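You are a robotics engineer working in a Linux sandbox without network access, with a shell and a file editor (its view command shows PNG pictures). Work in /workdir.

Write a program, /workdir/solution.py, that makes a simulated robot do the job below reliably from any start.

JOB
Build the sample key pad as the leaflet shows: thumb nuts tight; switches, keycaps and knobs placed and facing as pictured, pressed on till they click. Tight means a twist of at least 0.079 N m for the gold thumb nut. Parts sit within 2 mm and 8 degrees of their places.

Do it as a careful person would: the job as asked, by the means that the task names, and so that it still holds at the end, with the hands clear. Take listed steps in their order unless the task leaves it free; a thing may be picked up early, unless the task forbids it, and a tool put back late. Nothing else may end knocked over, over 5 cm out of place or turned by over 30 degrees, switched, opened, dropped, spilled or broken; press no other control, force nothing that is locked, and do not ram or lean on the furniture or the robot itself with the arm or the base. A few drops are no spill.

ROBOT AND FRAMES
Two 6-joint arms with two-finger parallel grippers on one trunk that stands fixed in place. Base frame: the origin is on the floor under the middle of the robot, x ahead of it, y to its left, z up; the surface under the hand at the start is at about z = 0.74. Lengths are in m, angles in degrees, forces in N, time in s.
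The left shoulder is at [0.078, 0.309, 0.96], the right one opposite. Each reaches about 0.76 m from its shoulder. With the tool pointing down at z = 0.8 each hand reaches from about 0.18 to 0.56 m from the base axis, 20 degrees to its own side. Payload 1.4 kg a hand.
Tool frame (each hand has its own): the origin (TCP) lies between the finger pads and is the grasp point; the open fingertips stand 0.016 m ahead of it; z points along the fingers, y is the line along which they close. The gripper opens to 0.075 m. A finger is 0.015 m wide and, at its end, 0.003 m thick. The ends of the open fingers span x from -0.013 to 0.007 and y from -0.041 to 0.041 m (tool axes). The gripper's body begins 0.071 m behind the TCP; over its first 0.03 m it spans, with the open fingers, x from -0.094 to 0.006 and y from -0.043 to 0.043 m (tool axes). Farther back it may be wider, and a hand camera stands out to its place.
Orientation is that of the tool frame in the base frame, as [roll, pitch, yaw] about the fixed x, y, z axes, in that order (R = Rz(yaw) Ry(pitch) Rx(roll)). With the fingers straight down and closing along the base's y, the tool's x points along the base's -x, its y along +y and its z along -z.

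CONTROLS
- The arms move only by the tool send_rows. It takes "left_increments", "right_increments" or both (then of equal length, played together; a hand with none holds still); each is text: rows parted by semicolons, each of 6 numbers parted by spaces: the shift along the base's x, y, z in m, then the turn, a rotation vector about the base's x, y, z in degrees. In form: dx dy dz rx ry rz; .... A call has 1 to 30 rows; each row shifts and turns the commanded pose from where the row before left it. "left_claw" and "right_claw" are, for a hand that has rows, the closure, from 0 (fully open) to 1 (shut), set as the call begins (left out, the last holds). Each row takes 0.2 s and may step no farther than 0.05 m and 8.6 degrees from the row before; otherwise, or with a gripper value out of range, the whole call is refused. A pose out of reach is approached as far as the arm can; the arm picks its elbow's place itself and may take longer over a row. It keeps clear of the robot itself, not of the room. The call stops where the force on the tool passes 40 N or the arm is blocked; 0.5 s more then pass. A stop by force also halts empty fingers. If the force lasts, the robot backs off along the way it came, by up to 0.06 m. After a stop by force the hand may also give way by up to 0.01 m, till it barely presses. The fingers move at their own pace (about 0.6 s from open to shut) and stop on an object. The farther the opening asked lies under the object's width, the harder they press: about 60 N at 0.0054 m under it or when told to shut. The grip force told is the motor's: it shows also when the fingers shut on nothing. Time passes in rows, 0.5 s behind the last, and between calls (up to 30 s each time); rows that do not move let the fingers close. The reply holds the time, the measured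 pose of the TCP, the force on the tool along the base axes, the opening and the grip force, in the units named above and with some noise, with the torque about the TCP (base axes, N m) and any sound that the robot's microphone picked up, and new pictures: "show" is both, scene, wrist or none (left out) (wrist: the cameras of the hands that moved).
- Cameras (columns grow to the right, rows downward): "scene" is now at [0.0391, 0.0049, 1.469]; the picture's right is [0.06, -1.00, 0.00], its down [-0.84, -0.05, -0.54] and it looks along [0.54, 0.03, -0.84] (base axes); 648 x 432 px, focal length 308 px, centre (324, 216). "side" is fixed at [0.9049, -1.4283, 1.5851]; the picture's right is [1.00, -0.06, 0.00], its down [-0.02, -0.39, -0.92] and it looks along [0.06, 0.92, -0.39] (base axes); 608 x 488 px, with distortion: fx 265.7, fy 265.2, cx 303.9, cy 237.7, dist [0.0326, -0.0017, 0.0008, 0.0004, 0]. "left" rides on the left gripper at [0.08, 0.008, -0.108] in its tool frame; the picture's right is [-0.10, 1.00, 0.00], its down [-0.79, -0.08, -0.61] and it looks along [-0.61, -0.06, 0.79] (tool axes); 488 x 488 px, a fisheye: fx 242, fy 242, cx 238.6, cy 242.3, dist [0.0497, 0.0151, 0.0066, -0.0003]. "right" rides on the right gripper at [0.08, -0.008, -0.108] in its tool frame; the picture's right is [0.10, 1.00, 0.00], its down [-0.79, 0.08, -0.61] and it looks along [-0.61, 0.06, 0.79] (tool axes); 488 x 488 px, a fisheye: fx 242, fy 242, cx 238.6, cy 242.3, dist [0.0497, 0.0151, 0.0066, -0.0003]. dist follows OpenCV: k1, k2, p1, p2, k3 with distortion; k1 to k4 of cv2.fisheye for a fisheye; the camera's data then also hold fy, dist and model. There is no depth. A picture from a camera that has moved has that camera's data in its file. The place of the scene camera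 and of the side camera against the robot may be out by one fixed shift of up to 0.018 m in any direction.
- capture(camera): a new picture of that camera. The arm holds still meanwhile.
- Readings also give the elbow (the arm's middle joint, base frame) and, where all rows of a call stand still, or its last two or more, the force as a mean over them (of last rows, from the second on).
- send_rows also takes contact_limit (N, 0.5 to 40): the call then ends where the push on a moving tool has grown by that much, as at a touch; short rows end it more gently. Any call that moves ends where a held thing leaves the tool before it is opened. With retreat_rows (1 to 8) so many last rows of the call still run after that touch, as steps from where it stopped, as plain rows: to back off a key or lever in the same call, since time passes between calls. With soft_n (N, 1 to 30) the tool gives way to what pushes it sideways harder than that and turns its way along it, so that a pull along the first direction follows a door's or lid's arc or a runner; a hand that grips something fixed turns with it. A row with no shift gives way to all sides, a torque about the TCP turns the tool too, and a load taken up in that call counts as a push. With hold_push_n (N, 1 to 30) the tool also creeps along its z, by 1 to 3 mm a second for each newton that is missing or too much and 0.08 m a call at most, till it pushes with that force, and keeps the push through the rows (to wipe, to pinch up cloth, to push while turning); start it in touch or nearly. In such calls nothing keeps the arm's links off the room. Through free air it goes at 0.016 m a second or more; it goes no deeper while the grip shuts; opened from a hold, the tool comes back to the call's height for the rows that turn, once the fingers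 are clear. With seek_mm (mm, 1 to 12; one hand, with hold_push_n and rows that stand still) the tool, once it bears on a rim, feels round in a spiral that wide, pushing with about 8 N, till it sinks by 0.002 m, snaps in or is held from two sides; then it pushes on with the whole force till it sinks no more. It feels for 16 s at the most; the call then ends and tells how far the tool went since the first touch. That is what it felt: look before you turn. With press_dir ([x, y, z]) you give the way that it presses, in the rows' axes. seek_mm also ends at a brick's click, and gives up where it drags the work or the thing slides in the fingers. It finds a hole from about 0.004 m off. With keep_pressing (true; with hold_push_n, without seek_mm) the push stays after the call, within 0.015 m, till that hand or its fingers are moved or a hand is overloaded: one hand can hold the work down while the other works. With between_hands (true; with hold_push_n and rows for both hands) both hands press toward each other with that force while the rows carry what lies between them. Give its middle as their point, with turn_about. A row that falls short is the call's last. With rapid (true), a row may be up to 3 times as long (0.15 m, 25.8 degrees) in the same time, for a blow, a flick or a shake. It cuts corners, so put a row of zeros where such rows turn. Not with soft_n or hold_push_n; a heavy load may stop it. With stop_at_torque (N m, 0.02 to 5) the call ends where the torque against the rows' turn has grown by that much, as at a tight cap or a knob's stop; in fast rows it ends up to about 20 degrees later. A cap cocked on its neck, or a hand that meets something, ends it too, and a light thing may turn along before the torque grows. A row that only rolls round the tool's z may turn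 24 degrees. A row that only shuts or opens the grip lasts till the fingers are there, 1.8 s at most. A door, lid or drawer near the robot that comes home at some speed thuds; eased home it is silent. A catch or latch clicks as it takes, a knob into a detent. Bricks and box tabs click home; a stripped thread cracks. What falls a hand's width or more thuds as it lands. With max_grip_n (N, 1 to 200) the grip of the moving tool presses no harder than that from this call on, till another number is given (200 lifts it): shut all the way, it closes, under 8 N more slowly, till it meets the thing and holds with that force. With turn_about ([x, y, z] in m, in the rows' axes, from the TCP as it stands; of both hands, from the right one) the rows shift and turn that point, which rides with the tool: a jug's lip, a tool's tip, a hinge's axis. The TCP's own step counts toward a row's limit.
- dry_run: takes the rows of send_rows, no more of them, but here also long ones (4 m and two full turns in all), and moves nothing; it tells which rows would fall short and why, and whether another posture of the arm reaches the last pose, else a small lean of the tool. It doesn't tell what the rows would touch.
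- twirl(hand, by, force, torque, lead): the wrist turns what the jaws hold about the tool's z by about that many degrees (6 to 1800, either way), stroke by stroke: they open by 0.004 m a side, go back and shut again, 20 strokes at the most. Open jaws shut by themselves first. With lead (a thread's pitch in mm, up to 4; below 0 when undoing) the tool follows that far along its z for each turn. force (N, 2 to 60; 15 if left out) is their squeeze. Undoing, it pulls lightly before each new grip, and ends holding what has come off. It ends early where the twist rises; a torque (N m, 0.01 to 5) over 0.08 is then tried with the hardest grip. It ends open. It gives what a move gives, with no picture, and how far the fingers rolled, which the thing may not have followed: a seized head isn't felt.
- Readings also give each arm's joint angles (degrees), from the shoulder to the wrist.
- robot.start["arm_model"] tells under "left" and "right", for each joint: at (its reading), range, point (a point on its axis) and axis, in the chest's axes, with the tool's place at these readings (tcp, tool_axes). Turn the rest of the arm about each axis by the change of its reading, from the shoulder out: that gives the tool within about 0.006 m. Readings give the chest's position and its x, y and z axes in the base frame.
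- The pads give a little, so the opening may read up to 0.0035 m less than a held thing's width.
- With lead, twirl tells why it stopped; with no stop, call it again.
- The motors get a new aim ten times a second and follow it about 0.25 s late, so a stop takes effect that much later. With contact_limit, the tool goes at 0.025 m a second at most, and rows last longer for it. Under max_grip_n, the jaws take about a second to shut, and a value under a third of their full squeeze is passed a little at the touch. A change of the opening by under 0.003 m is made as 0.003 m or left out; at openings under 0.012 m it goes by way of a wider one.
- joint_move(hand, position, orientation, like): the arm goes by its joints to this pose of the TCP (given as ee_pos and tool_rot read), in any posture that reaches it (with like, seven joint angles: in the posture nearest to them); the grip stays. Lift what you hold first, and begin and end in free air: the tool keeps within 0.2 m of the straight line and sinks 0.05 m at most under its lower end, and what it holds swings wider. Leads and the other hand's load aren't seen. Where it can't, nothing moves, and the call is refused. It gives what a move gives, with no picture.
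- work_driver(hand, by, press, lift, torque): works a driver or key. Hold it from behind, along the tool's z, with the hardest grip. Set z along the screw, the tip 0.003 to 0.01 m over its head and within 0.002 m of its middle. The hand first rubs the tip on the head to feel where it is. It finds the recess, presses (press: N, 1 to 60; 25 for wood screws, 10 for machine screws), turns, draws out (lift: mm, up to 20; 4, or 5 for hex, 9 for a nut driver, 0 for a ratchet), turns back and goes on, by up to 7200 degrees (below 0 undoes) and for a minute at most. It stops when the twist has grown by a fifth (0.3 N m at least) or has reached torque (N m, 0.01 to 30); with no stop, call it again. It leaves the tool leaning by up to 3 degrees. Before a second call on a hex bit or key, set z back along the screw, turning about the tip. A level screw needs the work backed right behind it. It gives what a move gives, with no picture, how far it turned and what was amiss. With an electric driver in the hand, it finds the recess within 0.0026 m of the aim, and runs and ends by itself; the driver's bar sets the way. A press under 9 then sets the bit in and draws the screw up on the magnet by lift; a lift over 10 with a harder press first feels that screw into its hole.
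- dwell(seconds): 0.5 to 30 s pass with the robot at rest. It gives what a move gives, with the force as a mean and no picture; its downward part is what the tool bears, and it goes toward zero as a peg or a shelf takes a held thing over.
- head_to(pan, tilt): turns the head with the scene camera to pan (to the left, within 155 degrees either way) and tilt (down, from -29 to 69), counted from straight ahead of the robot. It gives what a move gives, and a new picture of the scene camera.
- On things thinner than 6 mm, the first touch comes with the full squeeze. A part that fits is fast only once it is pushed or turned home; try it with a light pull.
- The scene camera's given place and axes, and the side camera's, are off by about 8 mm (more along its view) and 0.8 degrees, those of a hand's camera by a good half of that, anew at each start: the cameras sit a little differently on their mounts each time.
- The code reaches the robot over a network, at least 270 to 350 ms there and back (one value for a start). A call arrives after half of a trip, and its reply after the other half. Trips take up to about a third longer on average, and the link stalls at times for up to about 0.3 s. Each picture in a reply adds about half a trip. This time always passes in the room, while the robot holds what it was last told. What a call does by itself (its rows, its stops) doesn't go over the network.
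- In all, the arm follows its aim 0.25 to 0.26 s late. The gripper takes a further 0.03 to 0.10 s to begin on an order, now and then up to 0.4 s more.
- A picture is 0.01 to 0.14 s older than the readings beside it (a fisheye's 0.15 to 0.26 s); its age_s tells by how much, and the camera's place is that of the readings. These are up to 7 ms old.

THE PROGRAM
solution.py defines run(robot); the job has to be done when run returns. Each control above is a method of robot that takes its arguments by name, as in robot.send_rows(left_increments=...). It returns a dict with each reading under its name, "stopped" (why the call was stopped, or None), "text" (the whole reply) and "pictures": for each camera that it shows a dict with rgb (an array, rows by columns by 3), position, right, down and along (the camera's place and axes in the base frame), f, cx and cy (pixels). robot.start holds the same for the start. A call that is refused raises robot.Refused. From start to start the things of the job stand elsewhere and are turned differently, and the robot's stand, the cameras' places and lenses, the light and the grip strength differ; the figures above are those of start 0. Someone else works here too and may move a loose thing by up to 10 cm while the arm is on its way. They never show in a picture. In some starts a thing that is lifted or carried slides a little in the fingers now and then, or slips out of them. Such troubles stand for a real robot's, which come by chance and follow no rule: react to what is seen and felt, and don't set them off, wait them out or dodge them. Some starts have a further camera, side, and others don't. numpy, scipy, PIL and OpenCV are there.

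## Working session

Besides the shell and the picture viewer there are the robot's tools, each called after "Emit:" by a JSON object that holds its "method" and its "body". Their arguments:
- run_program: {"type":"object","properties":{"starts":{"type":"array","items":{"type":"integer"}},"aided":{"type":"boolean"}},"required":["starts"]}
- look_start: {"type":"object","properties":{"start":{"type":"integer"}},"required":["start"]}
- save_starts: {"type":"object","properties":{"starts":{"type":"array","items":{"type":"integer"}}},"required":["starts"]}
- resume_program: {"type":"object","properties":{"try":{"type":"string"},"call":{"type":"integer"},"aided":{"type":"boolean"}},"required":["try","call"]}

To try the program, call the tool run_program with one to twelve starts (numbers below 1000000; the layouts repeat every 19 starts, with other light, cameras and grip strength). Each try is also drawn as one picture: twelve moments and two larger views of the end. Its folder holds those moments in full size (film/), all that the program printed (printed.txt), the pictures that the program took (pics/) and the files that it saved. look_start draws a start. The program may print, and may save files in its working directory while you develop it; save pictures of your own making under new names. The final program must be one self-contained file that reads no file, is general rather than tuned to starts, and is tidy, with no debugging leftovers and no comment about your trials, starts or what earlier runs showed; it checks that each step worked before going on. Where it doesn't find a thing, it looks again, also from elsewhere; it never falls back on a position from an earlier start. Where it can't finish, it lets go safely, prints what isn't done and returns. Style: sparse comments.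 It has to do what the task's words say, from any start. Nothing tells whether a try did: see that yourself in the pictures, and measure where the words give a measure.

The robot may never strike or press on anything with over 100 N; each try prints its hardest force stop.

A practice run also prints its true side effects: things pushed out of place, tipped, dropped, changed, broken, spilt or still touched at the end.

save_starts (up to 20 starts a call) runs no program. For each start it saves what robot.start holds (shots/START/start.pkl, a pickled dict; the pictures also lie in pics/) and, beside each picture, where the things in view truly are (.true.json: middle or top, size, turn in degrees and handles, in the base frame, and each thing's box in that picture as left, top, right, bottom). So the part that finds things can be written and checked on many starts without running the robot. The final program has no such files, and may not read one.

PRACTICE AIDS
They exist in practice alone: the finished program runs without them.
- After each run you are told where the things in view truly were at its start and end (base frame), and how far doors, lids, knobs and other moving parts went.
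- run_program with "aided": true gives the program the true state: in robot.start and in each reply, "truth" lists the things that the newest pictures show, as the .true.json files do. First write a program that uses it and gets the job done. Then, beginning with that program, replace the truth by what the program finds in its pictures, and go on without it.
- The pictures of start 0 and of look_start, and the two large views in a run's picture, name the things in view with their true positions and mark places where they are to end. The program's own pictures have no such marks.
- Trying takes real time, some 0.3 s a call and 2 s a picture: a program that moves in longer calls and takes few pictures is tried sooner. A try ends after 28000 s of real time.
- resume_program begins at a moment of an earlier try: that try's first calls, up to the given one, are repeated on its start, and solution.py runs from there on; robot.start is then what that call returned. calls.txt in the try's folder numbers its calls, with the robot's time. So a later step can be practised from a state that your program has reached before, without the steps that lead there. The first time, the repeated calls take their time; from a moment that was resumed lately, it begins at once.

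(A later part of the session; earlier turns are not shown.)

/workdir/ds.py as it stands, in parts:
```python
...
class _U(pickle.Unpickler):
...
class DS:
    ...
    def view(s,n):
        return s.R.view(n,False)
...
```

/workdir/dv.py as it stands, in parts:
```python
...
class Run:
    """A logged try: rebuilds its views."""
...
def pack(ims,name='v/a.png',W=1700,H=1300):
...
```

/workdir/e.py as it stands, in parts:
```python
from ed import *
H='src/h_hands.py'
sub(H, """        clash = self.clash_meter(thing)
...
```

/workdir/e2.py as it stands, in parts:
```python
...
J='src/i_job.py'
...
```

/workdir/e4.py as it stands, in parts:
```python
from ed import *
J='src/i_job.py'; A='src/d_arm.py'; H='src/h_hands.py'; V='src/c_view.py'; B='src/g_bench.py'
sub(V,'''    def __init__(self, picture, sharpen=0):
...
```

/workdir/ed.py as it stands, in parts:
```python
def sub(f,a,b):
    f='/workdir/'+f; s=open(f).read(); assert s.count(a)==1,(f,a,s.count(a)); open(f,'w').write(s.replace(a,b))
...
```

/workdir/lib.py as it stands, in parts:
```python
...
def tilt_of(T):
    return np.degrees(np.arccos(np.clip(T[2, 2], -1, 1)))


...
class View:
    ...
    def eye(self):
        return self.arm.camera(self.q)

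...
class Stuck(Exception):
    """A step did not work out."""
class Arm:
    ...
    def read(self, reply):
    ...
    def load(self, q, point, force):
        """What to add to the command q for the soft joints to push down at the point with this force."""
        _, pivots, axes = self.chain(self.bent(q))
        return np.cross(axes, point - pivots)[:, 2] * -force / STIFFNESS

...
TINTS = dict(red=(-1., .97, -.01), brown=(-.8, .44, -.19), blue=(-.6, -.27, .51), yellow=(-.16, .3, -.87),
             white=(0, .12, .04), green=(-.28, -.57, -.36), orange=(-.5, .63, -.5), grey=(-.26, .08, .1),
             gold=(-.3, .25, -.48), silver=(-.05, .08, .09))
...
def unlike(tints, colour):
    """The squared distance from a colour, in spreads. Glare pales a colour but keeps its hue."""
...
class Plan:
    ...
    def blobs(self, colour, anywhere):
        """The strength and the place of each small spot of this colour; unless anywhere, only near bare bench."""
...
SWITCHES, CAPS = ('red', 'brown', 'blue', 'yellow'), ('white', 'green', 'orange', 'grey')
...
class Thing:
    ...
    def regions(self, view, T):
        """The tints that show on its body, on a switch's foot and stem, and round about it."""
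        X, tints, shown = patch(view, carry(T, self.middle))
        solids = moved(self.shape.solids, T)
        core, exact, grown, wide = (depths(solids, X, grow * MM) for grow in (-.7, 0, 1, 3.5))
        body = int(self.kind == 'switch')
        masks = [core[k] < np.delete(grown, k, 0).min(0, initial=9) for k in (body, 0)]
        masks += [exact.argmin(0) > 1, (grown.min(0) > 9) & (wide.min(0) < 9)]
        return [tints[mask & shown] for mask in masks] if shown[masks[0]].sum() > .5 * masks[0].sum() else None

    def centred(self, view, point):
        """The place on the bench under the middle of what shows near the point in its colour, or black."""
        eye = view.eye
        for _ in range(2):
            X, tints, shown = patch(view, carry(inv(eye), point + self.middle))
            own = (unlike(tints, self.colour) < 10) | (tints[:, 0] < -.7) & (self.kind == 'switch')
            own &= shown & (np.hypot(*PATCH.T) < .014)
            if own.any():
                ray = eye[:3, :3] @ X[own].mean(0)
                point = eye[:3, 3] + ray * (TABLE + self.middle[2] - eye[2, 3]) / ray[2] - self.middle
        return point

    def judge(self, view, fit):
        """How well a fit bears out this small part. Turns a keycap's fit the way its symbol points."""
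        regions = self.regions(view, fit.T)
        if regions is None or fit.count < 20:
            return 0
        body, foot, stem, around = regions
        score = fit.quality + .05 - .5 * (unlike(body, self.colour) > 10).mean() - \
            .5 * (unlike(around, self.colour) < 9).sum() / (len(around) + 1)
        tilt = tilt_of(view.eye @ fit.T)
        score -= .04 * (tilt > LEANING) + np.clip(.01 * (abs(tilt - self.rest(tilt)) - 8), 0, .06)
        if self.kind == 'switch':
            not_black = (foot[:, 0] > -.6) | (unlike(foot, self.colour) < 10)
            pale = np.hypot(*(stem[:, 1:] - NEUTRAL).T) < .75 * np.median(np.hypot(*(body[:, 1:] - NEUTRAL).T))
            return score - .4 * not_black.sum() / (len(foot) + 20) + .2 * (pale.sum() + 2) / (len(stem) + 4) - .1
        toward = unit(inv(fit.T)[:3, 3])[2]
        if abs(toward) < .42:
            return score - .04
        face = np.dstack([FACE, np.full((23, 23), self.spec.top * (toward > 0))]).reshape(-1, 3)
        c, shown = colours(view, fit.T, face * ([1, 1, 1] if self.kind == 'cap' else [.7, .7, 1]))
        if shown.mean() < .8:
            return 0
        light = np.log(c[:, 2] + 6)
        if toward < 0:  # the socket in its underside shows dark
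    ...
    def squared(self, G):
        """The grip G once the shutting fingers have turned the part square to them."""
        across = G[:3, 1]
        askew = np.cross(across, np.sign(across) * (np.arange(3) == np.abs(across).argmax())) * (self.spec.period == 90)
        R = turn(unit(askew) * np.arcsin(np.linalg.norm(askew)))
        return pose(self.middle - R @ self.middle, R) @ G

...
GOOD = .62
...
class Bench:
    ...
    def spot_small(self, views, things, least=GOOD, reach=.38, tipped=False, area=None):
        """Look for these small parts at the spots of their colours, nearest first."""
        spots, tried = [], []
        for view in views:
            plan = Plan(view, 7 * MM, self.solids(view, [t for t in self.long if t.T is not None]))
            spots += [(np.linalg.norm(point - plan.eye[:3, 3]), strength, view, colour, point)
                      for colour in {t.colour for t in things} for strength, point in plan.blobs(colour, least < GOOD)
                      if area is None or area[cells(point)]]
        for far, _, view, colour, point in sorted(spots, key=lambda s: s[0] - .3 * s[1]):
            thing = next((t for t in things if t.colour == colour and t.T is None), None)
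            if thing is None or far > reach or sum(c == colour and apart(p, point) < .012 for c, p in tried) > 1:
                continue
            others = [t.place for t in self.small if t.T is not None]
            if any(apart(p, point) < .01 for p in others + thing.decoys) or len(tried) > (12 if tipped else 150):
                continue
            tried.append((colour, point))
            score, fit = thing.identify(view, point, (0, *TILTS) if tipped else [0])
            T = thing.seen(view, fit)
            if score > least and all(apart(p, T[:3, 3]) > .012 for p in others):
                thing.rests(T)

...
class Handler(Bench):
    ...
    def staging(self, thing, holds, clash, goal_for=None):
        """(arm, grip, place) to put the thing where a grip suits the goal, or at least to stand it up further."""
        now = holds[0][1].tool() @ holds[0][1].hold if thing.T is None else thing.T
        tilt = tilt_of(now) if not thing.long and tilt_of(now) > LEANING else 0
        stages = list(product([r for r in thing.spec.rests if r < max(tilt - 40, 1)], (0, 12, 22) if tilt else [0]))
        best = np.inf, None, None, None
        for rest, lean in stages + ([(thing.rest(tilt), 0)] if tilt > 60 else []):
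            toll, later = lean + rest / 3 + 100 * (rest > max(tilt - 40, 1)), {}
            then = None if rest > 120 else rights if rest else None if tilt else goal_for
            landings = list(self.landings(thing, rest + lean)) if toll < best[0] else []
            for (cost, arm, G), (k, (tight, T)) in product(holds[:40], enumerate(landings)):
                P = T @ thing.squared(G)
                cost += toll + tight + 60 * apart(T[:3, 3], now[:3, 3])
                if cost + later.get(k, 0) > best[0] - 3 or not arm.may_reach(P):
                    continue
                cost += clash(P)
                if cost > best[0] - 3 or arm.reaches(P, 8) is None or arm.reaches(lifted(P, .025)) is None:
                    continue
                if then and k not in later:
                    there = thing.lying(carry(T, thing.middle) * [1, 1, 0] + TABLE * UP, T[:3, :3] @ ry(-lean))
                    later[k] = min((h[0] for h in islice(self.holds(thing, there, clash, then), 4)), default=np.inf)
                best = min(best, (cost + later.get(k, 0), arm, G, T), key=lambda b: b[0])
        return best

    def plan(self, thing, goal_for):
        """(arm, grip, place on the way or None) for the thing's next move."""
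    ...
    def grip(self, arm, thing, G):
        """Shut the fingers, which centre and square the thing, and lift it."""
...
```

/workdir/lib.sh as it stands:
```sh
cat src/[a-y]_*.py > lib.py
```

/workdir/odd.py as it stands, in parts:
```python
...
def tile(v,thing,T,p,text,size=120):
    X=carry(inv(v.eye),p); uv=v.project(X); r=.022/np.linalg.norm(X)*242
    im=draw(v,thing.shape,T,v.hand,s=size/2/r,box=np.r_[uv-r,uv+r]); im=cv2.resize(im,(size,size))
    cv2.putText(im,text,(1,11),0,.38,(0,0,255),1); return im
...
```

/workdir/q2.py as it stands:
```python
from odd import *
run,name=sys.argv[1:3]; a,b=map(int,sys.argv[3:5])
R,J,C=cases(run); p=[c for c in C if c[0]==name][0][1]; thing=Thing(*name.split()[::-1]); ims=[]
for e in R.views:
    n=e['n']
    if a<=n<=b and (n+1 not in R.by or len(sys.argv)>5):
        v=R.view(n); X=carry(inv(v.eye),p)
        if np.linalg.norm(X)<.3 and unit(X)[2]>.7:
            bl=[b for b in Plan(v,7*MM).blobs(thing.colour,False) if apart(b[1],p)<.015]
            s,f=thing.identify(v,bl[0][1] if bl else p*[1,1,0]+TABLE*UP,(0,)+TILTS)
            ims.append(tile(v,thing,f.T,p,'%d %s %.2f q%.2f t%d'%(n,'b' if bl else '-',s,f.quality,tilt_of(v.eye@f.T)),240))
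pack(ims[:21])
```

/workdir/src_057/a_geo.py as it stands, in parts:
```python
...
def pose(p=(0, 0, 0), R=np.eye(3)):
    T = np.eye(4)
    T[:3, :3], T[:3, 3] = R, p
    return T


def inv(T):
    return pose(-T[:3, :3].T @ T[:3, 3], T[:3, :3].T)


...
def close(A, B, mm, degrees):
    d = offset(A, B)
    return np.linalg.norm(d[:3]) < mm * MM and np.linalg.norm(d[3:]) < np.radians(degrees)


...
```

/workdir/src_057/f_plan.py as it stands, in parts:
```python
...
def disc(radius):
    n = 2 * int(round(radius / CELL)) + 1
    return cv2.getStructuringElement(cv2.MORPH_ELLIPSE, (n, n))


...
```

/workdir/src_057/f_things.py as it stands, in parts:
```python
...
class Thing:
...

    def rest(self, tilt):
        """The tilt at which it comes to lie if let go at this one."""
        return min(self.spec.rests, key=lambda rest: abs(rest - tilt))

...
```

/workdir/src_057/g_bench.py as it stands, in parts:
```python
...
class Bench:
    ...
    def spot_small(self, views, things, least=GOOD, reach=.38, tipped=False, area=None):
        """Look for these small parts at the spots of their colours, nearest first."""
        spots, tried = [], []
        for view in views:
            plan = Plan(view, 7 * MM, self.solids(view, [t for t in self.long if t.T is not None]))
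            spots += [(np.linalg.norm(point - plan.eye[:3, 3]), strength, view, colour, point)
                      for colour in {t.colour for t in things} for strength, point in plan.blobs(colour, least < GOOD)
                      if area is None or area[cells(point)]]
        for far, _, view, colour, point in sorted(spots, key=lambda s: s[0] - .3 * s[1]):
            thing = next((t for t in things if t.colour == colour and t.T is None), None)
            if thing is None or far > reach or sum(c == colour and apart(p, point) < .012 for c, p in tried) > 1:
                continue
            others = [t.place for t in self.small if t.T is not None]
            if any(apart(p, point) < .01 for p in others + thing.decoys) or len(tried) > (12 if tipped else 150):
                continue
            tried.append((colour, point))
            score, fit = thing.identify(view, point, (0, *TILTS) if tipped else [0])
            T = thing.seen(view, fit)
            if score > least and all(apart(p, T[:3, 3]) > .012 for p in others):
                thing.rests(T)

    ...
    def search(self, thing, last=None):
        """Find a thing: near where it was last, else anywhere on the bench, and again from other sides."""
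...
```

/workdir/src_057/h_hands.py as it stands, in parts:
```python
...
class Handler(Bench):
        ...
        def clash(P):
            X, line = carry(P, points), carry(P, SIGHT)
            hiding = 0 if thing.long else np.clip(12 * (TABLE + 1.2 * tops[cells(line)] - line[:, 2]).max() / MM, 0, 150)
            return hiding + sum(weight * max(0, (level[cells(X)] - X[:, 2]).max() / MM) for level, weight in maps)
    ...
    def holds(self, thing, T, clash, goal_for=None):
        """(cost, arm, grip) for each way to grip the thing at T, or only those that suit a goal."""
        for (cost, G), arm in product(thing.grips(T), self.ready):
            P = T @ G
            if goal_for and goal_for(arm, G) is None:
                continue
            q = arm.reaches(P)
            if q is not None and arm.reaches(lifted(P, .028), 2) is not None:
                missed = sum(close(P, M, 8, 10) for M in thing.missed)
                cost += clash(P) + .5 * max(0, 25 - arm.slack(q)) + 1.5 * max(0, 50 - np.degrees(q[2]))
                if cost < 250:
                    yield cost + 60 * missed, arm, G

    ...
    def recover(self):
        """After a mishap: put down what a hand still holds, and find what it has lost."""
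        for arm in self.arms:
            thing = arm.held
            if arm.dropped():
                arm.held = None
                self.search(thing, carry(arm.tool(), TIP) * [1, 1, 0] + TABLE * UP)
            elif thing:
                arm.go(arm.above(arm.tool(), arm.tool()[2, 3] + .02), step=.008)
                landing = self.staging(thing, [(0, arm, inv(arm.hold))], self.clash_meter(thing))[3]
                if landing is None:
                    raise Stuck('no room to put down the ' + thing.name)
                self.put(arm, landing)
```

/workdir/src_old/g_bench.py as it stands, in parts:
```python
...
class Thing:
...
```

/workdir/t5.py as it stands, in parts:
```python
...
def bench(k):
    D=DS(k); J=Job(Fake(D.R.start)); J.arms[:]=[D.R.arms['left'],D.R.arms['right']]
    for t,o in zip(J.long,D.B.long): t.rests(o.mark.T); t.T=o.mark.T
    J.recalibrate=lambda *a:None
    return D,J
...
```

View /workdir/v/a.png

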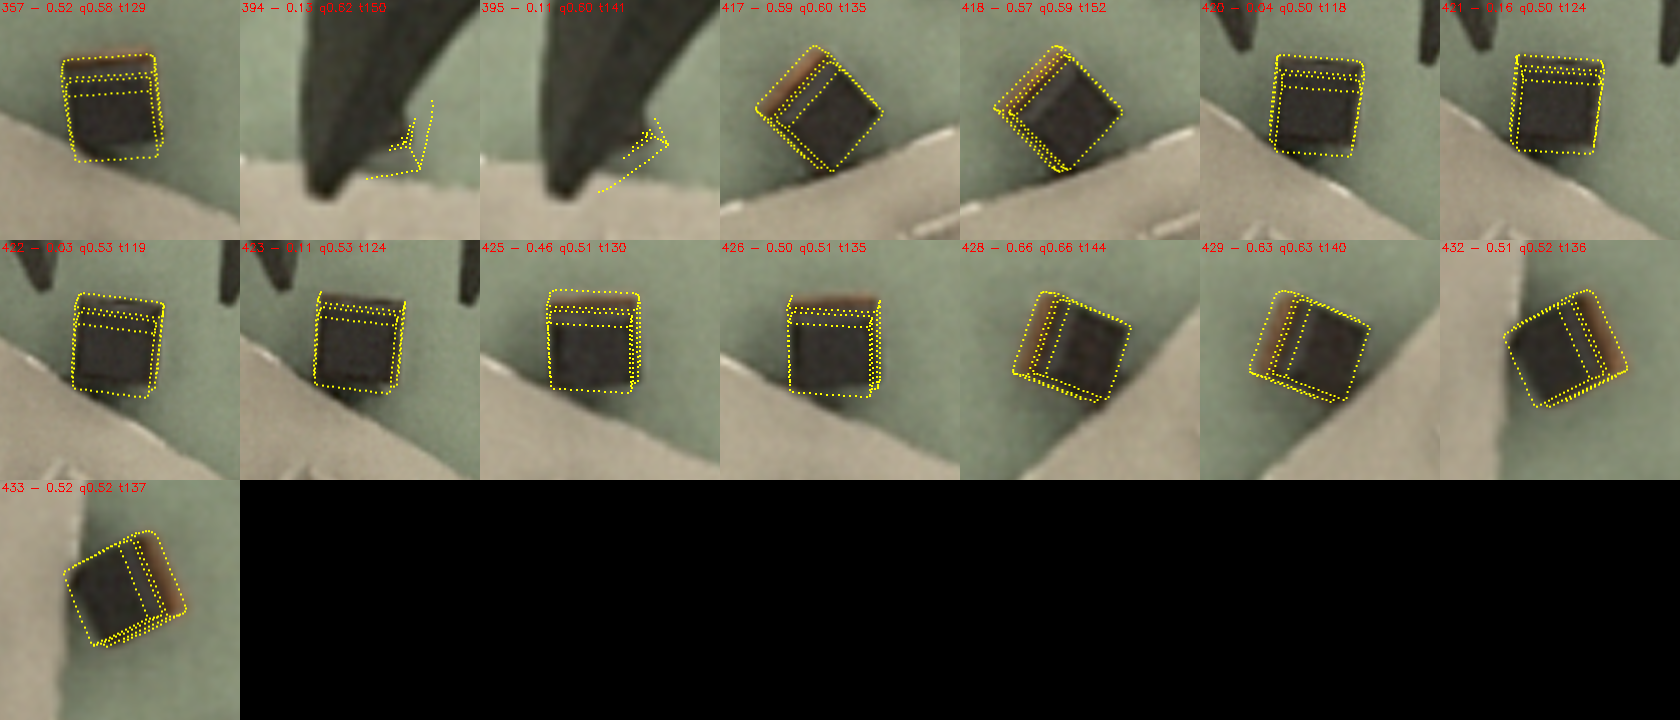

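```bash
cd /workdir; cat src/f_plan.py
```

```text
# ---------------------------------------------------------------- the bench from above

CELL = 2 * MM
BENCH = np.array([[.16, -.56], [.78, .7]])
GRID = np.stack(np.meshgrid(*(np.arange(a, b, CELL) for a, b in BENCH.T), indexing='ij'), -1)
LEAFLET = .65  # beyond this, what is white may be the upright leaflet
LENGTHS = dict(base=(190, 50, 9), board=(186, 44, 2), plate=(188, 46, 4))
# Against the bench: log brightness, log red over green, log blue over green.
TINTS = dict(red=(-1., .97, -.01), brown=(-.8, .44, -.19), blue=(-.6, -.27, .51), yellow=(-.16, .3, -.87),
             white=(0, .12, .04), green=(-.28, -.57, -.36), orange=(-.5, .63, -.5), grey=(-.26, .08, .1),
             gold=(-.3, .25, -.48), silver=(-.05, .08, .09))
NEUTRAL = np.float32([.12, .06])


def disc(radius):
    n = 2 * int(round(radius / CELL)) + 1
    return cv2.getStructuringElement(cv2.MORPH_ELLIPSE, (n, n))


def cells(points):
    """The grid indices under points."""
    i = ((points[..., :2] - BENCH[0]) / CELL).round().astype(int).clip(0, np.array(GRID.shape[:2]) - 1)
    return i[..., 0], i[..., 1]


def grid_hull(points):
    return cv2.convexHull(np.c_[cells(points)[::-1]].astype(np.int32))


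def footprint(points, margin):
    mask = cv2.fillConvexPoly(np.zeros(GRID.shape[:2], np.uint8), grid_hull(points), 1)
    return cv2.dilate(mask, disc(margin)) > 0


def tint(colour):
    r, g, b = np.moveaxis(np.log(np.maximum(colour, 1e-3)), -1, 0)
    return np.stack([g, r - g, b - g], -1)


def unlike(tints, colour):
    """The squared distance from a colour, in spreads. Glare pales a colour but keeps its hue."""
    mean = np.float32(TINTS[colour])
    d, strength = tints - mean, np.linalg.norm(mean[1:] - NEUTRAL)
    a, b = (mean[1:] - NEUTRAL) / strength
    return (d[..., 0] / .35) ** 2 + ((a * d[..., 1] + b * d[..., 2]) / (.2 * strength + .03)) ** 2 + \
        ((b * d[..., 1] - a * d[..., 2]) / (.09 * strength + .03)) ** 2


def is_bare(tints):
    return (np.abs(tints[..., 0]) < .6) & (np.hypot(tints[..., 1], tints[..., 2]) < .06)


def covered(view, solids, margin=4):
    """The pixels that these solids cover."""
    mask = np.zeros(view.rgb.shape[:2], np.uint8)
    for _, _, V in solids:
        V = V[::1 + len(V) // 20]
        a, b = np.triu_indices(len(V), 1)
        P = (V[a] + np.linspace(0, 1, 9)[:, None, None] * (V[b] - V[a])).reshape(-1, 3)
        P = P[unit(P)[:, 2] > .3]
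        if len(P):
            cv2.fillConvexPoly(mask, cv2.convexHull(view.project(P).round().astype(np.int32)), 1)
    return cv2.dilate(mask, np.ones((2 * margin + 1,) * 2, np.uint8))


class Plan:
    """A picture laid flat on the bench, its colours counted in units of the bench's own."""

    def __init__(self, view, height=5 * MM, masked=()):
        self.view, self.eye, self.level = view, view.eye, TABLE + height
        self.mask = covered(view, view.hand) | covered(view, masked, 2)
        uv, self.seen = self.pixels(self.level)
        rgb = view.sample(smoothed(view), uv)
        self.bench = np.median(rgb[self.seen], 0) if self.seen.any() else np.float32([130] * 3)
        self.colour = rgb / self.bench
        self.tints = tint(self.colour)

    def pixels(self, level):
        X = carry(inv(self.eye), np.dstack([GRID, np.full(GRID.shape[:2], level)])).astype(np.float32)
        uv = self.view.project(X)
        steep = np.linalg.norm(X, axis=2) < 2.1 * (self.eye[2, 3] - level)
        return uv, steep & self.view.inside(uv) & (self.view.sample(self.mask, uv, cv2.INTER_NEAREST) == 0)

    def patches(self, *kinds):
        """The cells of each patch that has the colours of these long parts."""
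        r, g, b = self.colour.transpose(2, 0, 1)
        masks = dict(base=(r > 1.6 * g) & (r > 2.2 * b) & (r > .6), board=(b > 1.2 * g) & (b > 1.22 * r),
                     plate=(g < .62) & (r < 1.5 * b) & (b < 1.5 * r) & (b > .9 * g))
        mask = np.any([masks[kind] for kind in kinds], 0) & self.seen
        mask = cv2.morphologyEx(mask.astype(np.uint8), cv2.MORPH_CLOSE, disc(8 * MM))
        mask = cv2.morphologyEx(mask, cv2.MORPH_OPEN, disc(12 * MM))
        count, labels = cv2.connectedComponents(mask | cv2.dilate(mask, disc(16 * MM)) & ~self.seen)
        return [GRID[(labels == k) & (mask > 0)].astype(np.float32) for k in range(1, count)]

    def long_parts(self, *kinds):
        """Rough poses in the camera's frame of the patches that also have the size of the first."""
        length, width, top = np.array(LENGTHS[kinds[0]]) * MM
        for patch in self.patches(*kinds):
            centre, size, angle = cv2.minAreaRect(patch)
            scale = length / (max(size) + CELL)
            if .8 < scale < 1.2 and .7 < min(size) * scale / width < 1.4:
                middle = self.eye[:3, 3] + scale * (np.r_[centre, self.level] - self.eye[:3, 3])
                for half in (0, 180):
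                    yield inv(self.eye) @ pose(middle - top * UP, rz(angle + half + 90 * (size[1] > size[0])))

    def blobs(self, colour, anywhere):
        """The strength and the place of each small spot of this colour; unless anywhere, only near bare bench."""
        mask = ((unlike(self.tints, colour) < 8) & self.seen).astype(np.float32)
        score = cv2.GaussianBlur(mask, (0, 0), 2.5) - cv2.GaussianBlur(mask, (0, 0), 8)
        peaks = (score > .3) & (score == cv2.dilate(score, np.ones((13, 13), np.uint8)))
        bare = cv2.blur((is_bare(self.tints) & self.seen).astype(np.float32), (35, 35))
        peaks &= bare >= np.where(GRID[..., 0] > LEAFLET + .05, .4, 0 if anywhere else .1)
        return [(s, np.r_[p, TABLE]) for s, p in zip(score[peaks], GRID[peaks])]

    def carve(self, tops, parts):
        """Lower the map of heights wherever the picture shows, through the air, the bench or what is low on it."""
        t = tint(smoothed(self.view) / self.bench)
        bare, low = (cv2.erode(cv2.medianBlur(mask.astype(np.uint8), 5), np.ones((3, 3), np.uint8)) for mask in (
            is_bare(t), is_bare(t) | (unlike(t, 'white') < 16) | covered(self.view, parts, 2)))
        for height in (0, .006, .012, .018, .032, .055):
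            uv, seen = self.pixels(TABLE + height)
            free = self.view.sample(bare, uv, cv2.INTER_NEAREST) > 0
            if height > .015:
                ahead = (GRID[..., 0] - self.eye[0, 3]) * height / (self.eye[2, 3] - TABLE - height)
                free |= (self.view.sample(low, uv, cv2.INTER_NEAREST) > 0) & (GRID[..., 0] + ahead < LEAFLET)
            tops[free & seen] = np.minimum(tops[free & seen], height)


@lru_cache(4)
def bench_colour(view):
    return Plan(view).bench
```

```bash
cd /workdir; export OMP_NUM_THREADS=1 OPENBLAS_NUM_THREADS=1; cat ed.py; cat > e5.py <<'E'
from ed import *
sub('f_things', """        return [tints[mask & shown] for mask in masks] if shown[masks[0]].sum() > .5 * masks[0].sum() else None
""", """        own = masks[0] | masks[1]
        return [tints[mask & shown] for mask in masks] if shown[own].sum() > .5 * own.sum() else None
""")
sub('f_things', """        body, foot, stem, around = regions
""", """        body, foot, stem, around = regions
        body = np.vstack([body] + [TINTS[self.colour]] * 8)  # a mere strip of it tells little
""")
sub('f_things', """            not_black = (foot[:, 0] > -.6) | (unlike(foot, self.colour) < 10)
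""", """            black = is_black(foot) & (unlike(foot, self.colour) > 10)
            score += .1 * min(1, black.sum() / 100) - .4 * (~black).sum() / (len(foot) + 20)
""")
sub('f_things', """            return score - .4 * not_black.sum() / (len(foot) + 20) + .2 * (pale.sum() + 2) / (len(stem) + 4) - .1
""", """            return score + .2 * (pale.sum() + 2) / (len(stem) + 4) - .1
""")
sub('f_things', "(tints[:, 0] < -.7) & (self.kind == 'switch')", "is_black(tints) & (self.kind == 'switch')")
sub('f_plan', """def covered(view""", """def is_black(tints):
    return tints[..., 0] < -.65


def covered(view""")
sub('f_plan', """    def blobs(self, colour, anywhere):
        \"\"\"The strength and the place of each small spot of this colour; unless anywhere, only near bare bench.\"\"\"
        mask = ((unlike(self.tints, colour) < 8) & self.seen).astype(np.float32)
""", """    def blobs(self, colour, anywhere, black=False):
        \"\"\"The strength and the place of each small spot of this colour; unless anywhere, only near bare bench.\"\"\"
        mask = (((unlike(self.tints, colour) < 8) | black & is_black(self.tints)) & self.seen).astype(np.float32)
""")
sub('g_bench', """                      for colour in {t.colour for t in things} for strength, point in plan.blobs(colour, least < GOOD)
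""", """                      for colour in {t.colour for t in things}
                      for strength, point in plan.blobs(colour, least < GOOD, tipped and colour in SWITCHES)
""")
sub('h_hands', "P = T @ thing.squared(G)\n                cost += toll", "P = T @ (G if arm.held else thing.squared(G))\n                cost += toll")
E
python3 e5.py; sh lib.sh; sed -i 's/blobs(thing.colour,False)/blobs(thing.colour,False,thing.kind=="switch")/' q2.py odd.py; python3 q2.py 057_start222 "brown switch" 357 440 x
```

```text
def sub(f,a,b):
    f='/workdir/'+f; s=open(f).read(); assert s.count(a)==1,(f,a,s.count(a)); open(f,'w').write(s.replace(a,b))
def between(f,a,b,new):
    f='/workdir/'+f; s=open(f).read(); assert s.count(a)==1,(f,a,s.count(a)); i=s.index(a); j=s.index(b,i+1) if b else len(s); open(f,'w').write(s[:i]+new+s[j:])Traceback (most recent call last):
  File "/workdir/e5.py", line 2, in <module>
    sub('f_things', """        return [tints[mask & shown] for mask in masks] if shown[masks[0]].sum() > .5 * masks[0].sum() else None
    ~~~^^^^^^^^^^^^^^^^^^^^^^^^^^^^^^^^^^^^^^^^^^^^^^^^^^^^^^^^^^^^^^^^^^^^^^^^^^^^^^^^^^^^^^^^^^^^^^^^^^^^^^^^^^^^^^^^^^^^^^^^^^^^^^^
    """, """        own = masks[0] | masks[1]
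    ^^^^^^^^^^^^^^^^^^^^^^^^^^^^^^^^^^^^^^^^^
            return [tints[mask & shown] for mask in masks] if shown[own].sum() > .5 * own.sum() else None
            ^^^^^^^^^^^^^^^^^^^^^^^^^^^^^^^^^^^^^^^^^^^^^^^^^^^^^^^^^^^^^^^^^^^^^^^^^^^^^^^^^^^^^^^^^^^^^
    """)
    ^^^^
  File "/workdir/ed.py", line 2, in sub
    f='/workdir/'+f; s=open(f).read(); assert s.count(a)==1,(f,a,s.count(a)); open(f,'w').write(s.replace(a,b))
                       ~~~~^^^
FileNotFoundError: [Errno 2] No such file or directory: '/workdir/f_things'
Traceback (most recent call last):
  File "/workdir/q2.py", line 9, in <module>
    bl=[b for b in Plan(v,7*MM).blobs(thing.colour,False,thing.kind=="switch") if apart(b[1],p)<.015]
                   ~~~~~~~~~~~~~~~~~~^^^^^^^^^^^^^^^^^^^^^^^^^^^^^^^^^^^^^^^^^
TypeError: Plan.blobs() takes 3 positional arguments but 4 were given
```

```bash
cd /workdir; export OMP_NUM_THREADS=1 OPENBLAS_NUM_THREADS=1; sed -i -E "s/^sub\('([a-z]_[a-z]+)'/sub('src\/\1.py'/" e5.py; python3 e5.py && sh lib.sh && python3 q2.py 057_start222 "brown switch" 357 440 x
```

```text
(no output)
```

View /workdir/v/a.png

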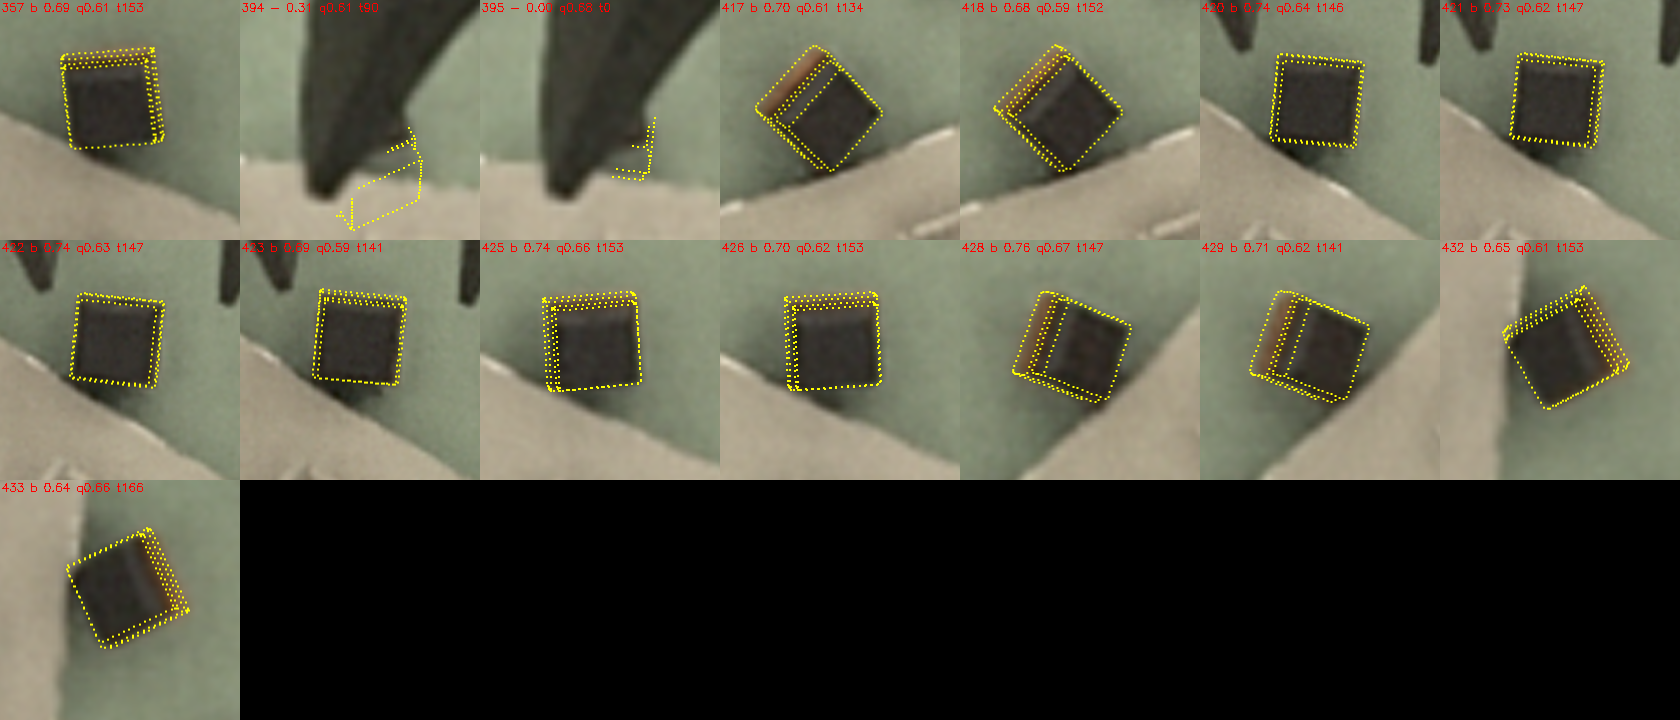

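```bash
cd /workdir; export OMP_NUM_THREADS=1 OPENBLAS_NUM_THREADS=1; python3 - <<'E'
from ed import *
sub('src/g_bench.py', "others = [t.place for t in self.small if t.T is not None]", "others = [t.place for t in self.small + things if t.T is not None]")
E
sh lib.sh; cat > q3.py <<'E'
from odd import *
ims=[]
for run in sys.argv[1:]:
    R=Run(run); txt=open(f'runs/{run}/dev.txt').read()
    n0=int(re.search(r'\[(\d+) \d+s\] checkpoint fresh',txt).group(1)); n1=int(re.search(r'\[(\d+) \d+s\] checkpoint surveyed',txt).group(1))
    _,(J,done)=_U(open(f'runs/{run}/ck_surveyed.pkl','rb')).load()
    for a in J.arms: R.arms[a.side].cal=a.cal.copy(); R.arms[a.side].grip=a.grip.copy()
    V=[R.view(e['n'],False) for e in R.views if n0<e['n']<=n1 and e['n']+1 not in R.by]
    print(run,len(V),'missing',[t.name for t in J.small if t.T is None],flush=True)
    for col in ('brown','blue'):
      for least in (GOOD,.5):
        th=Thing('switch',col); log=[]; old=th.identify
        def ident(v,p,t):
            s,f=old(v,p,t); log.append((s,v,f,p)); return s,f
        th.identify=ident; t0=time.time()
        J.spot_small(V,[th],least,.4,True)
        print('  ',col,least,'tries',len(log),'best',np.sort([l[0] for l in log])[::-1][:4],'found',None if th.T is None else (th.place,int(tilt_of(th.T))),'%.0fs'%(time.time()-t0),flush=True)
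        if log:
            s,v,f,p=max(log,key=lambda l:l[0]); ims.append(tile(v,th,f.T,p+[0,0,.007],'%s %s %.2f t%d'%(run[-3:],col,s,tilt_of(v.eye@f.T)),200))
pack(ims,'v/%s.png'%sys.argv[1][-3:])
E
(python3 q3.py 057_start210 057_start213 057_start215 > o1.txt 2>&1 &  python3 q3.py 057_start218 057_start220 057_start222 > o2.txt 2>&1; wait); cat o1.txt o2.txt
```

```text
Traceback (most recent call last):
  File "/workdir/q3.py", line 6, in <module>
    _,(J,done)=_U(open(f'runs/{run}/ck_surveyed.pkl','rb')).load()
               ^^
NameError: name '_U' is not defined
Traceback (most recent call last):
  File "/workdir/q3.py", line 6, in <module>
    _,(J,done)=_U(open(f'runs/{run}/ck_surveyed.pkl','rb')).load()
               ^^
NameError: name '_U' is not defined
```

```bash
cd /workdir; export OMP_NUM_THREADS=1 OPENBLAS_NUM_THREADS=1; sed -i '1a from ds import _U' q3.py
(timeout 560 python3 q3.py 057_start210 057_start213 057_start215 > o1.txt 2>&1 &  timeout 560 python3 q3.py 057_start218 057_start220 057_start222 > o2.txt 2>&1; wait); cat o1.txt o2.txt
```

```text
057_start210 24 missing ['grey cap', 'silver knob']
   brown 0.62 tries 1 best [0.66] found (array([ 0.54, -0.36,  0.75]), 155) 5s
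   brown 0.5 tries 1 best [0.66] found (array([ 0.54, -0.36,  0.75]), 155) 5s
   blue 0.62 tries 2 best [0.66 0.38] found (array([ 0.54, -0.36,  0.75]), 155) 9s
   blue 0.5 tries 2 best [0.66 0.38] found (array([ 0.54, -0.36,  0.75]), 155) 9s
057_start213 24 missing ['red switch', 'brown switch', 'yellow switch', 'gold nut', 'silver knob']
   brown 0.62 tries 5 best [0.75 0.61 0.44 0.42] found (array([ 0.42, -0.15,  0.75]), 89) 20s
   brown 0.5 tries 1 best [0.61] found (array([ 0.42, -0.15,  0.75]), 81) 5s
   blue 0.62 tries 7 best [0.76 0.5  0.45 0.14] found (array([0.52, 0.44, 0.75]), 157) 28s
   blue 0.5 tries 12 best [0.76 0.5  0.45 0.32] found (array([0.52, 0.44, 0.75]), 157) 48s
057_start215 26 missing ['grey cap', 'silver knob']
   brown 0.62 tries 13 best [0.6  0.55 0.54 0.44] found None 56s
   brown 0.5 tries 2 best [0.55 0.33] found (array([0.28, 0.26, 0.75]), 154) 9s
   blue 0.62 tries 13 best [0.16 0.13 0.13 0.12] found None 54s
   blue 0.5 tries 10 best [0.72 0.14 0.13 0.12] found (array([0.52, 0.3 , 0.75]), 165) 42s
057_start218 24 missing ['silver knob']
   brown 0.62 tries 1 best [0.77] found (array([ 0.46, -0.12,  0.75]), 0) 5s
   brown 0.5 tries 1 best [0.77] found (array([ 0.46, -0.12,  0.75]), 0) 5s
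   blue 0.62 tries 2 best [0.67 0.59] found (array([ 0.46, -0.12,  0.75]), 140) 9s
   blue 0.5 tries 1 best [0.59] found (array([0.54, 0.25, 0.75]), 146) 5s
057_start220 23 missing ['red switch', 'blue switch']
   brown 0.62 tries 12 best [0.69 0.57 0.55 0.51] found (array([ 0.53, -0.36,  0.75]), 154) 49s
   brown 0.5 tries 2 best [0.57 0.48] found (array([ 0.42, -0.15,  0.75]), 156) 9s
   blue 0.62 tries 2 best [0.66 0.54] found (array([ 0.42, -0.15,  0.75]), 144) 9s
   blue 0.5 tries 1 best [0.54] found (array([ 0.42, -0.15,  0.75]), 166) 6s
057_start222 25 missing ['orange cap', 'brown switch', 'gold nut']
   brown 0.62 tries 2 best [0.75 0.61] found (array([ 0.47, -0.15,  0.75]), 145) 9s
   brown 0.5 tries 1 best [0.61] found (array([ 0.47, -0.15,  0.75]), 148) 5s
   blue 0.62 tries 1 best [0.68] found (array([ 0.47, -0.15,  0.75]), 151) 5s
   blue 0.5 tries 1 best [0.68] found (array([ 0.47, -0.15,  0.75]), 151) 5s
```

```bash
cd /workdir; python3 -c "
import cv2,numpy as np
a,b=cv2.imread('v/210.png'),cv2.imread('v/218.png'); w=max(a.shape[1],b.shape[1])
cv2.imwrite('v/a.png',np.vstack([np.pad(x,((0,0),(0,w-x.shape[1]),(0,0))) for x in (a,b)]))"
```

```text
(no output)
```

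View /workdir/v/a.png

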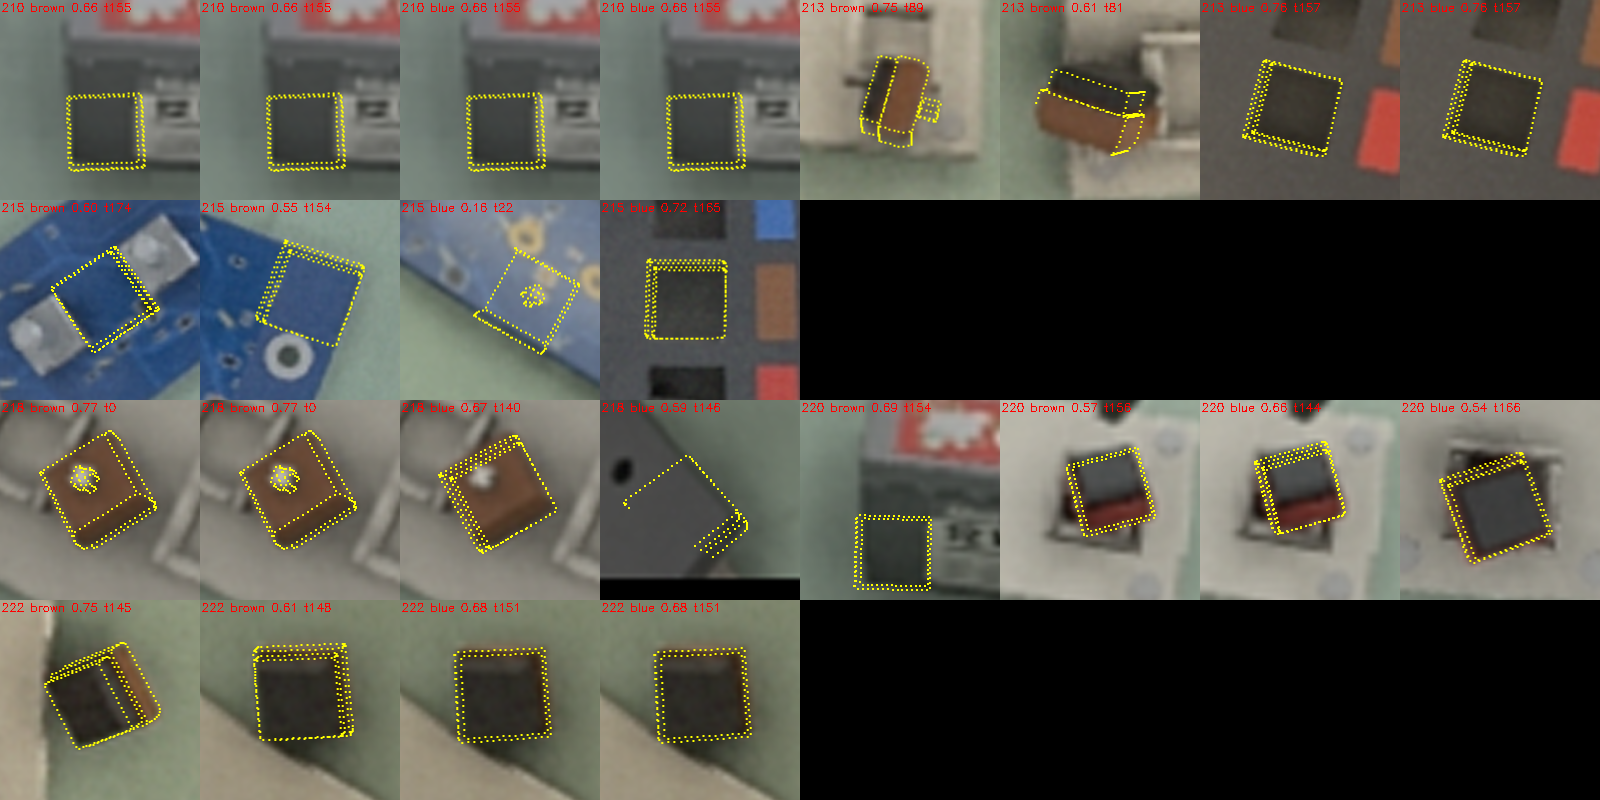

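```bash
cd /workdir; export OMP_NUM_THREADS=1 OPENBLAS_NUM_THREADS=1; python3 - <<'E'
from ed import *
sub('src/f_things.py', """        body = np.vstack([body] + [TINTS[self.colour]] * 8)  # a mere strip of it tells little
""", """        if self.kind == 'switch' and self.T is not None and tilt_of(self.T) > 120:  # it may show only its black foot
            body = np.vstack([body] + [TINTS[self.colour]] * 8)
        if len(body) < 8:
            return 0
""")
sub('src/f_things.py', """            score += .1 * min(1, black.sum() / 100) - .4 * (~black).sum() / (len(foot) + 20)
""", """            contrast = 1 - 3 * is_black(around).sum() / (len(around) + 1)
            score += .1 * min(1, black.sum() / 100) * contrast - .4 * (~black).sum() / (len(foot) + 20)
""")
sub('src/f_plan.py', """        mask = (((unlike(self.tints, colour) < 8) | black & is_black(self.tints)) & self.seen).astype(np.float32)
""", """        mask = ((unlike(self.tints, colour) < 8) & self.seen).astype(np.float32)
        if black:
            mask = np.maximum(mask, cv2.dilate(mask, disc(.014)) * is_black(self.tints) * self.seen)
""")
E
sh lib.sh; (timeout 560 python3 q3.py 057_start210 057_start213 057_start215 > o1.txt 2>&1 &  timeout 560 python3 q3.py 057_start218 057_start220 057_start222 > o2.txt 2>&1; wait); cat o1.txt o2.txt
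```

```text
057_start210 24 missing ['grey cap', 'silver knob']
   brown 0.62 tries 5 best [0.39 0.37 0.33 0.28] found None 22s
   brown 0.5 tries 13 best [0.39 0.37 0.37 0.36] found None 55s
   blue 0.62 tries 1 best [0.43] found None 5s
   blue 0.5 tries 3 best [0.43 0.38 0.22] found None 14s
057_start213 24 missing ['red switch', 'brown switch', 'yellow switch', 'gold nut', 'silver knob']
   brown 0.62 tries 3 best [0.75 0.58 0.35] found (array([ 0.42, -0.15,  0.75]), 89) 13s
   brown 0.5 tries 1 best [0.58] found (array([ 0.42, -0.15,  0.75]), 81) 5s
   blue 0.62 tries 13 best [0.37 0.14 0.12 0.11] found None 51s
   blue 0.5 tries 13 best [0.2  0.17 0.14 0.13] found None 53s
057_start215 26 missing ['grey cap', 'silver knob']
   brown 0.62 tries 13 best [0.43 0.35 0.32 0.31] found None 51s
   brown 0.5 tries 13 best [0.43 0.35 0.32 0.31] found None 52s
   blue 0.62 tries 13 best [0.16 0.13 0.12 0.12] found None 52s
   blue 0.5 tries 13 best [0.16 0.14 0.13 0.12] found None 51s
057_start218 24 missing ['silver knob']
   brown 0.62 tries 1 best [0.77] found (array([ 0.46, -0.12,  0.75]), 0) 5s
   brown 0.5 tries 1 best [0.77] found (array([ 0.46, -0.12,  0.75]), 0) 5s
   blue 0.62 tries 1 best [0.37] found None 6s
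   blue 0.5 tries 6 best [0.49 0.46 0.45 0.37] found None 26s
057_start220 23 missing ['red switch', 'blue switch']
   brown 0.62 tries 13 best [0.51 0.44 0.4  0.35] found None 53s
   brown 0.5 tries 4 best [0.51 0.35 0.32 0.22] found (array([0.67, 0.4 , 0.75]), 126) 18s
   blue 0.62 tries 1 best [0.7] found (array([0.41, 0.01, 0.75]), 75) 5s
   blue 0.5 tries 1 best [0.7] found (array([0.41, 0.01, 0.75]), 75) 5s
057_start222 25 missing ['orange cap', 'brown switch', 'gold nut']
   brown 0.62 tries 2 best [0.73 0.55] found (array([ 0.47, -0.15,  0.75]), 145) 9s
   brown 0.5 tries 1 best [0.55] found (array([ 0.47, -0.15,  0.75]), 127) 4s
   blue 0.62 tries 1 best [0.42] found None 5s
   blue 0.5 tries 2 best [0.42 0.11] found None 9s
```

```bash
cd /workdir; grep -h "STUCK" runs/05[1-7]_*/dev.txt runs/049_*/dev.txt | sed -E 's/.*STUCK //; s/(left|right)/X/; s/(red|brown|blue|yellow|white|green|orange|grey|gold|silver) //' | sort | uniq -c | sort -rn; grep -B3 -A2 "cannot reach" runs/05[1-6]_*/dev.txt runs/049_*/dev.txt | cut -c1-210 | head -70; cat runs/055_start{197,201}/printed.txt
```

```text
     27 cannot find the switch
     17 the X arm cannot reach there
      9 the base has been moved
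      9 the X arm was stopped on its way
      8 something is in the way of the nut
      8 cannot find the knob
      4 cannot find the cap
      3 no hand can get at the switch
      2 cannot find the board
      1 the X wrist cannot turn there
      1 no hand can get at the plate
runs/051_start123/dev.txt-[148 318s]   grip miss [ 0.9 -1.1  0.9] q 0.70 floor 11.0 tip 10.5
runs/051_start123/dev.txt-[151 322s]     held q ['0.71', '0.71'] [ 0.   0.  -0.1  0.1  0.1 -0.1]
runs/051_start123/dev.txt-[151 322s]   grip True w 45.4 off [-0.9 -0.  -1.  -0.1  0.   0.1]
runs/051_start123/dev.txt:[154 331s]   STUCK the left arm cannot reach there
runs/051_start123/dev.txt-[158 344s]     held q ['0.71', '0.71'] [ 0.  -0.   0.1  0.1  0.4 -0. ]
runs/051_start123/dev.txt-[163 351s]   confirm plate True pics 1 q 0.79 moved [ 0.5 -0.2 -0.9  0.6  0.4  0.1]
--
runs/051_start125/dev.txt-[341 770s] plan blue switch tilt 0 left at [585. 189. 761.] swing 107 tilt 0 clash 0 direct
runs/051_start125/dev.txt-[345 780s]   confirm blue switch True pics 2 q 0.57 moved [ 7.1 -0.8  0.3 -0.   0.1  1.9]
runs/051_start125/dev.txt-[347 785s]     try q 0.61 arm [0.2 1.6 5.4] fit [ 3.6 -0.4 -0.1]
runs/051_start125/dev.txt:[347 785s]   STUCK the left arm cannot reach there
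runs/051_start125/dev.txt-[347 785s] === STEP switch blue -19.9
runs/051_start125/dev.txt-[347 785s] plan blue switch tilt 0 left at [593. 186. 754.] swing 18 tilt 29 clash 20 via left at [486. 141. 758.] swing 80 tilt 29
--
runs/054_start157/dev.txt-[357 848s]     try q 0.69 arm [-3.4 -1.1 -4. ] fit [-0.3  0.6  0.2]
runs/054_start157/dev.txt-[359 852s]     try q 0.64 arm [0.9 0.5 1.4] fit [-0.1 -0.2  0.3]
runs/054_start157/dev.txt-[359 852s]   grip miss [0.8 0.5 1.4] q 0.64 floor -2.6 tip 1.4
runs/054_start157/dev.txt:[360 853s]   STUCK the right arm cannot reach there
runs/054_start157/dev.txt-[363 858s]     held q ['0.75', '0.75'] [ 0.   0.   0.1  0.2 -0.   0.1]
runs/054_start157/dev.txt-[368 866s]   confirm yellow switch True pics 1 q 0.57 moved [ 0.7 -1.3  0.   0.   0.1 -0.3]
--
runs/056_start212/dev.txt-[104 222s]   grip miss [ 1.6  1.3 -1.4] q 0.68 floor -1.8 tip 0.4
runs/056_start212/dev.txt-[107 226s]     held q ['0.67', '0.68'] [-0.2  0.  -0.4 -0.3  1.2  0.2]
runs/056_start212/dev.txt-[107 226s]   grip True w 14.7 off [-0.3  0.1  2.5  0.1  1.3 -0.3]
runs/056_start212/dev.txt:[107 226s]   STUCK the left arm cannot reach there
runs/056_start212/dev.txt-[107 226s] SCRAMBLE ^^^^^^^^^^^^^^^^^^^^^^^^^^^^^^^^
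runs/056_start212/dev.txt-  File "solution.py", line 637, in go
runs/056_start212/dev.txt-    way += self.path(way[-1], T, step)
runs/056_start212/dev.txt-           ~~~~~~~~~^^^^^^^^^^^^^^^^^^
runs/056_start212/dev.txt-  File "solution.py", line 609, in path
runs/056_start212/dev.txt:    raise Stuck('the %s arm cannot reach there' % self.side)
runs/056_start212/dev.txt:<run_path>.Stuck: the left arm cannot reach there
runs/056_start212/dev.txt-
runs/056_start212/dev.txt-[110 232s]     held q ['0.64', '0.67'] [-0.1  0.1  0.  -0.1 -0.1  0.7]
--
runs/049_start107/dev.txt-[149 312s] === STEP nut gold -85
runs/049_start107/dev.txt-[149 312s] plan gold nut tilt 0 left at [595. 182. 756.] swing -116 tilt 0 clash 0 direct
runs/049_start107/dev.txt-[152 320s]   confirm gold nut True pics 1 q 0.84 moved [ 2.6  1.4  0.3 -0.1  0.2  1.5]
runs/049_start107/dev.txt:[152 320s]   STUCK the left arm cannot reach there
runs/049_start107/dev.txt-[152 320s] === STEP nut gold -85
runs/049_start107/dev.txt-[152 320s] plan gold nut tilt 0 left at [595. 185. 758.] swing 5 tilt 29 clash 0 via left at [444. 152. 758.] swing 21 tilt 29
Trouble: the right arm cannot reach there
Trouble: the left arm cannot reach there
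```

```bash
cd /workdir; export OMP_NUM_THREADS=1 OPENBLAS_NUM_THREADS=1; python3 - <<'E'
from ed import *
sub('src/h_hands.py', """                missed = sum(close(P, M, 8, 10) for M in thing.missed)
                cost += clash(P) + .5""", """                cost += clash(P) + .5""")
sub('src/h_hands.py', "yield cost + 60 * missed, arm, G", "yield cost + 60 * thing.misses(P), arm, G")
sub('src/h_hands.py', """                cost += clash(P)
                if cost > best""", """                cost += clash(P) + 60 * thing.misses(P)
                if cost > best""")
sub('src/h_hands.py', """                    raise Stuck('no room to put down the ' + thing.name)
""", """                    raise Stuck('no room to put down the ' + thing.name)
                thing.missed.append(landing @ inv(arm.hold))
""")
sub('src/f_things.py', """    def rest(self, tilt):""", """    def misses(self, P):
        \"\"\"How often the hand has had trouble with it in this pose.\"\"\"
        return sum(close(P, M, 8, 10) for M in self.missed)

    def rest(self, tilt):""")
E
grep -n "missed" src/*.py; grep -n "def close" -A6 src/a_geo.py
```

```text
src/f_things.py:69:        self.missed, self.decoys = [], []
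src/f_things.py:88:        return sum(close(P, M, 8, 10) for M in self.missed)
src/h_hands.py:107:            thing.T, thing.missed = None, []
src/h_hands.py:132:            thing.decoys += [thing.place] * any(apart(thing.place, M[:3, 3]) < .01 for M in thing.missed)
src/h_hands.py:133:            thing.missed.append(thing.T)
src/h_hands.py:158:        thing.missed.append(P)
src/h_hands.py:225:                thing.missed.append(landing @ inv(arm.hold))
84:def close(A, B, mm, degrees):
85-    d = offset(A, B)
86-    return np.linalg.norm(d[:3]) < mm * MM and np.linalg.norm(d[3:]) < np.radians(degrees)
87-
88-
89-def apart(a, b):
90-    """The distance of two points as seen from above."""
```

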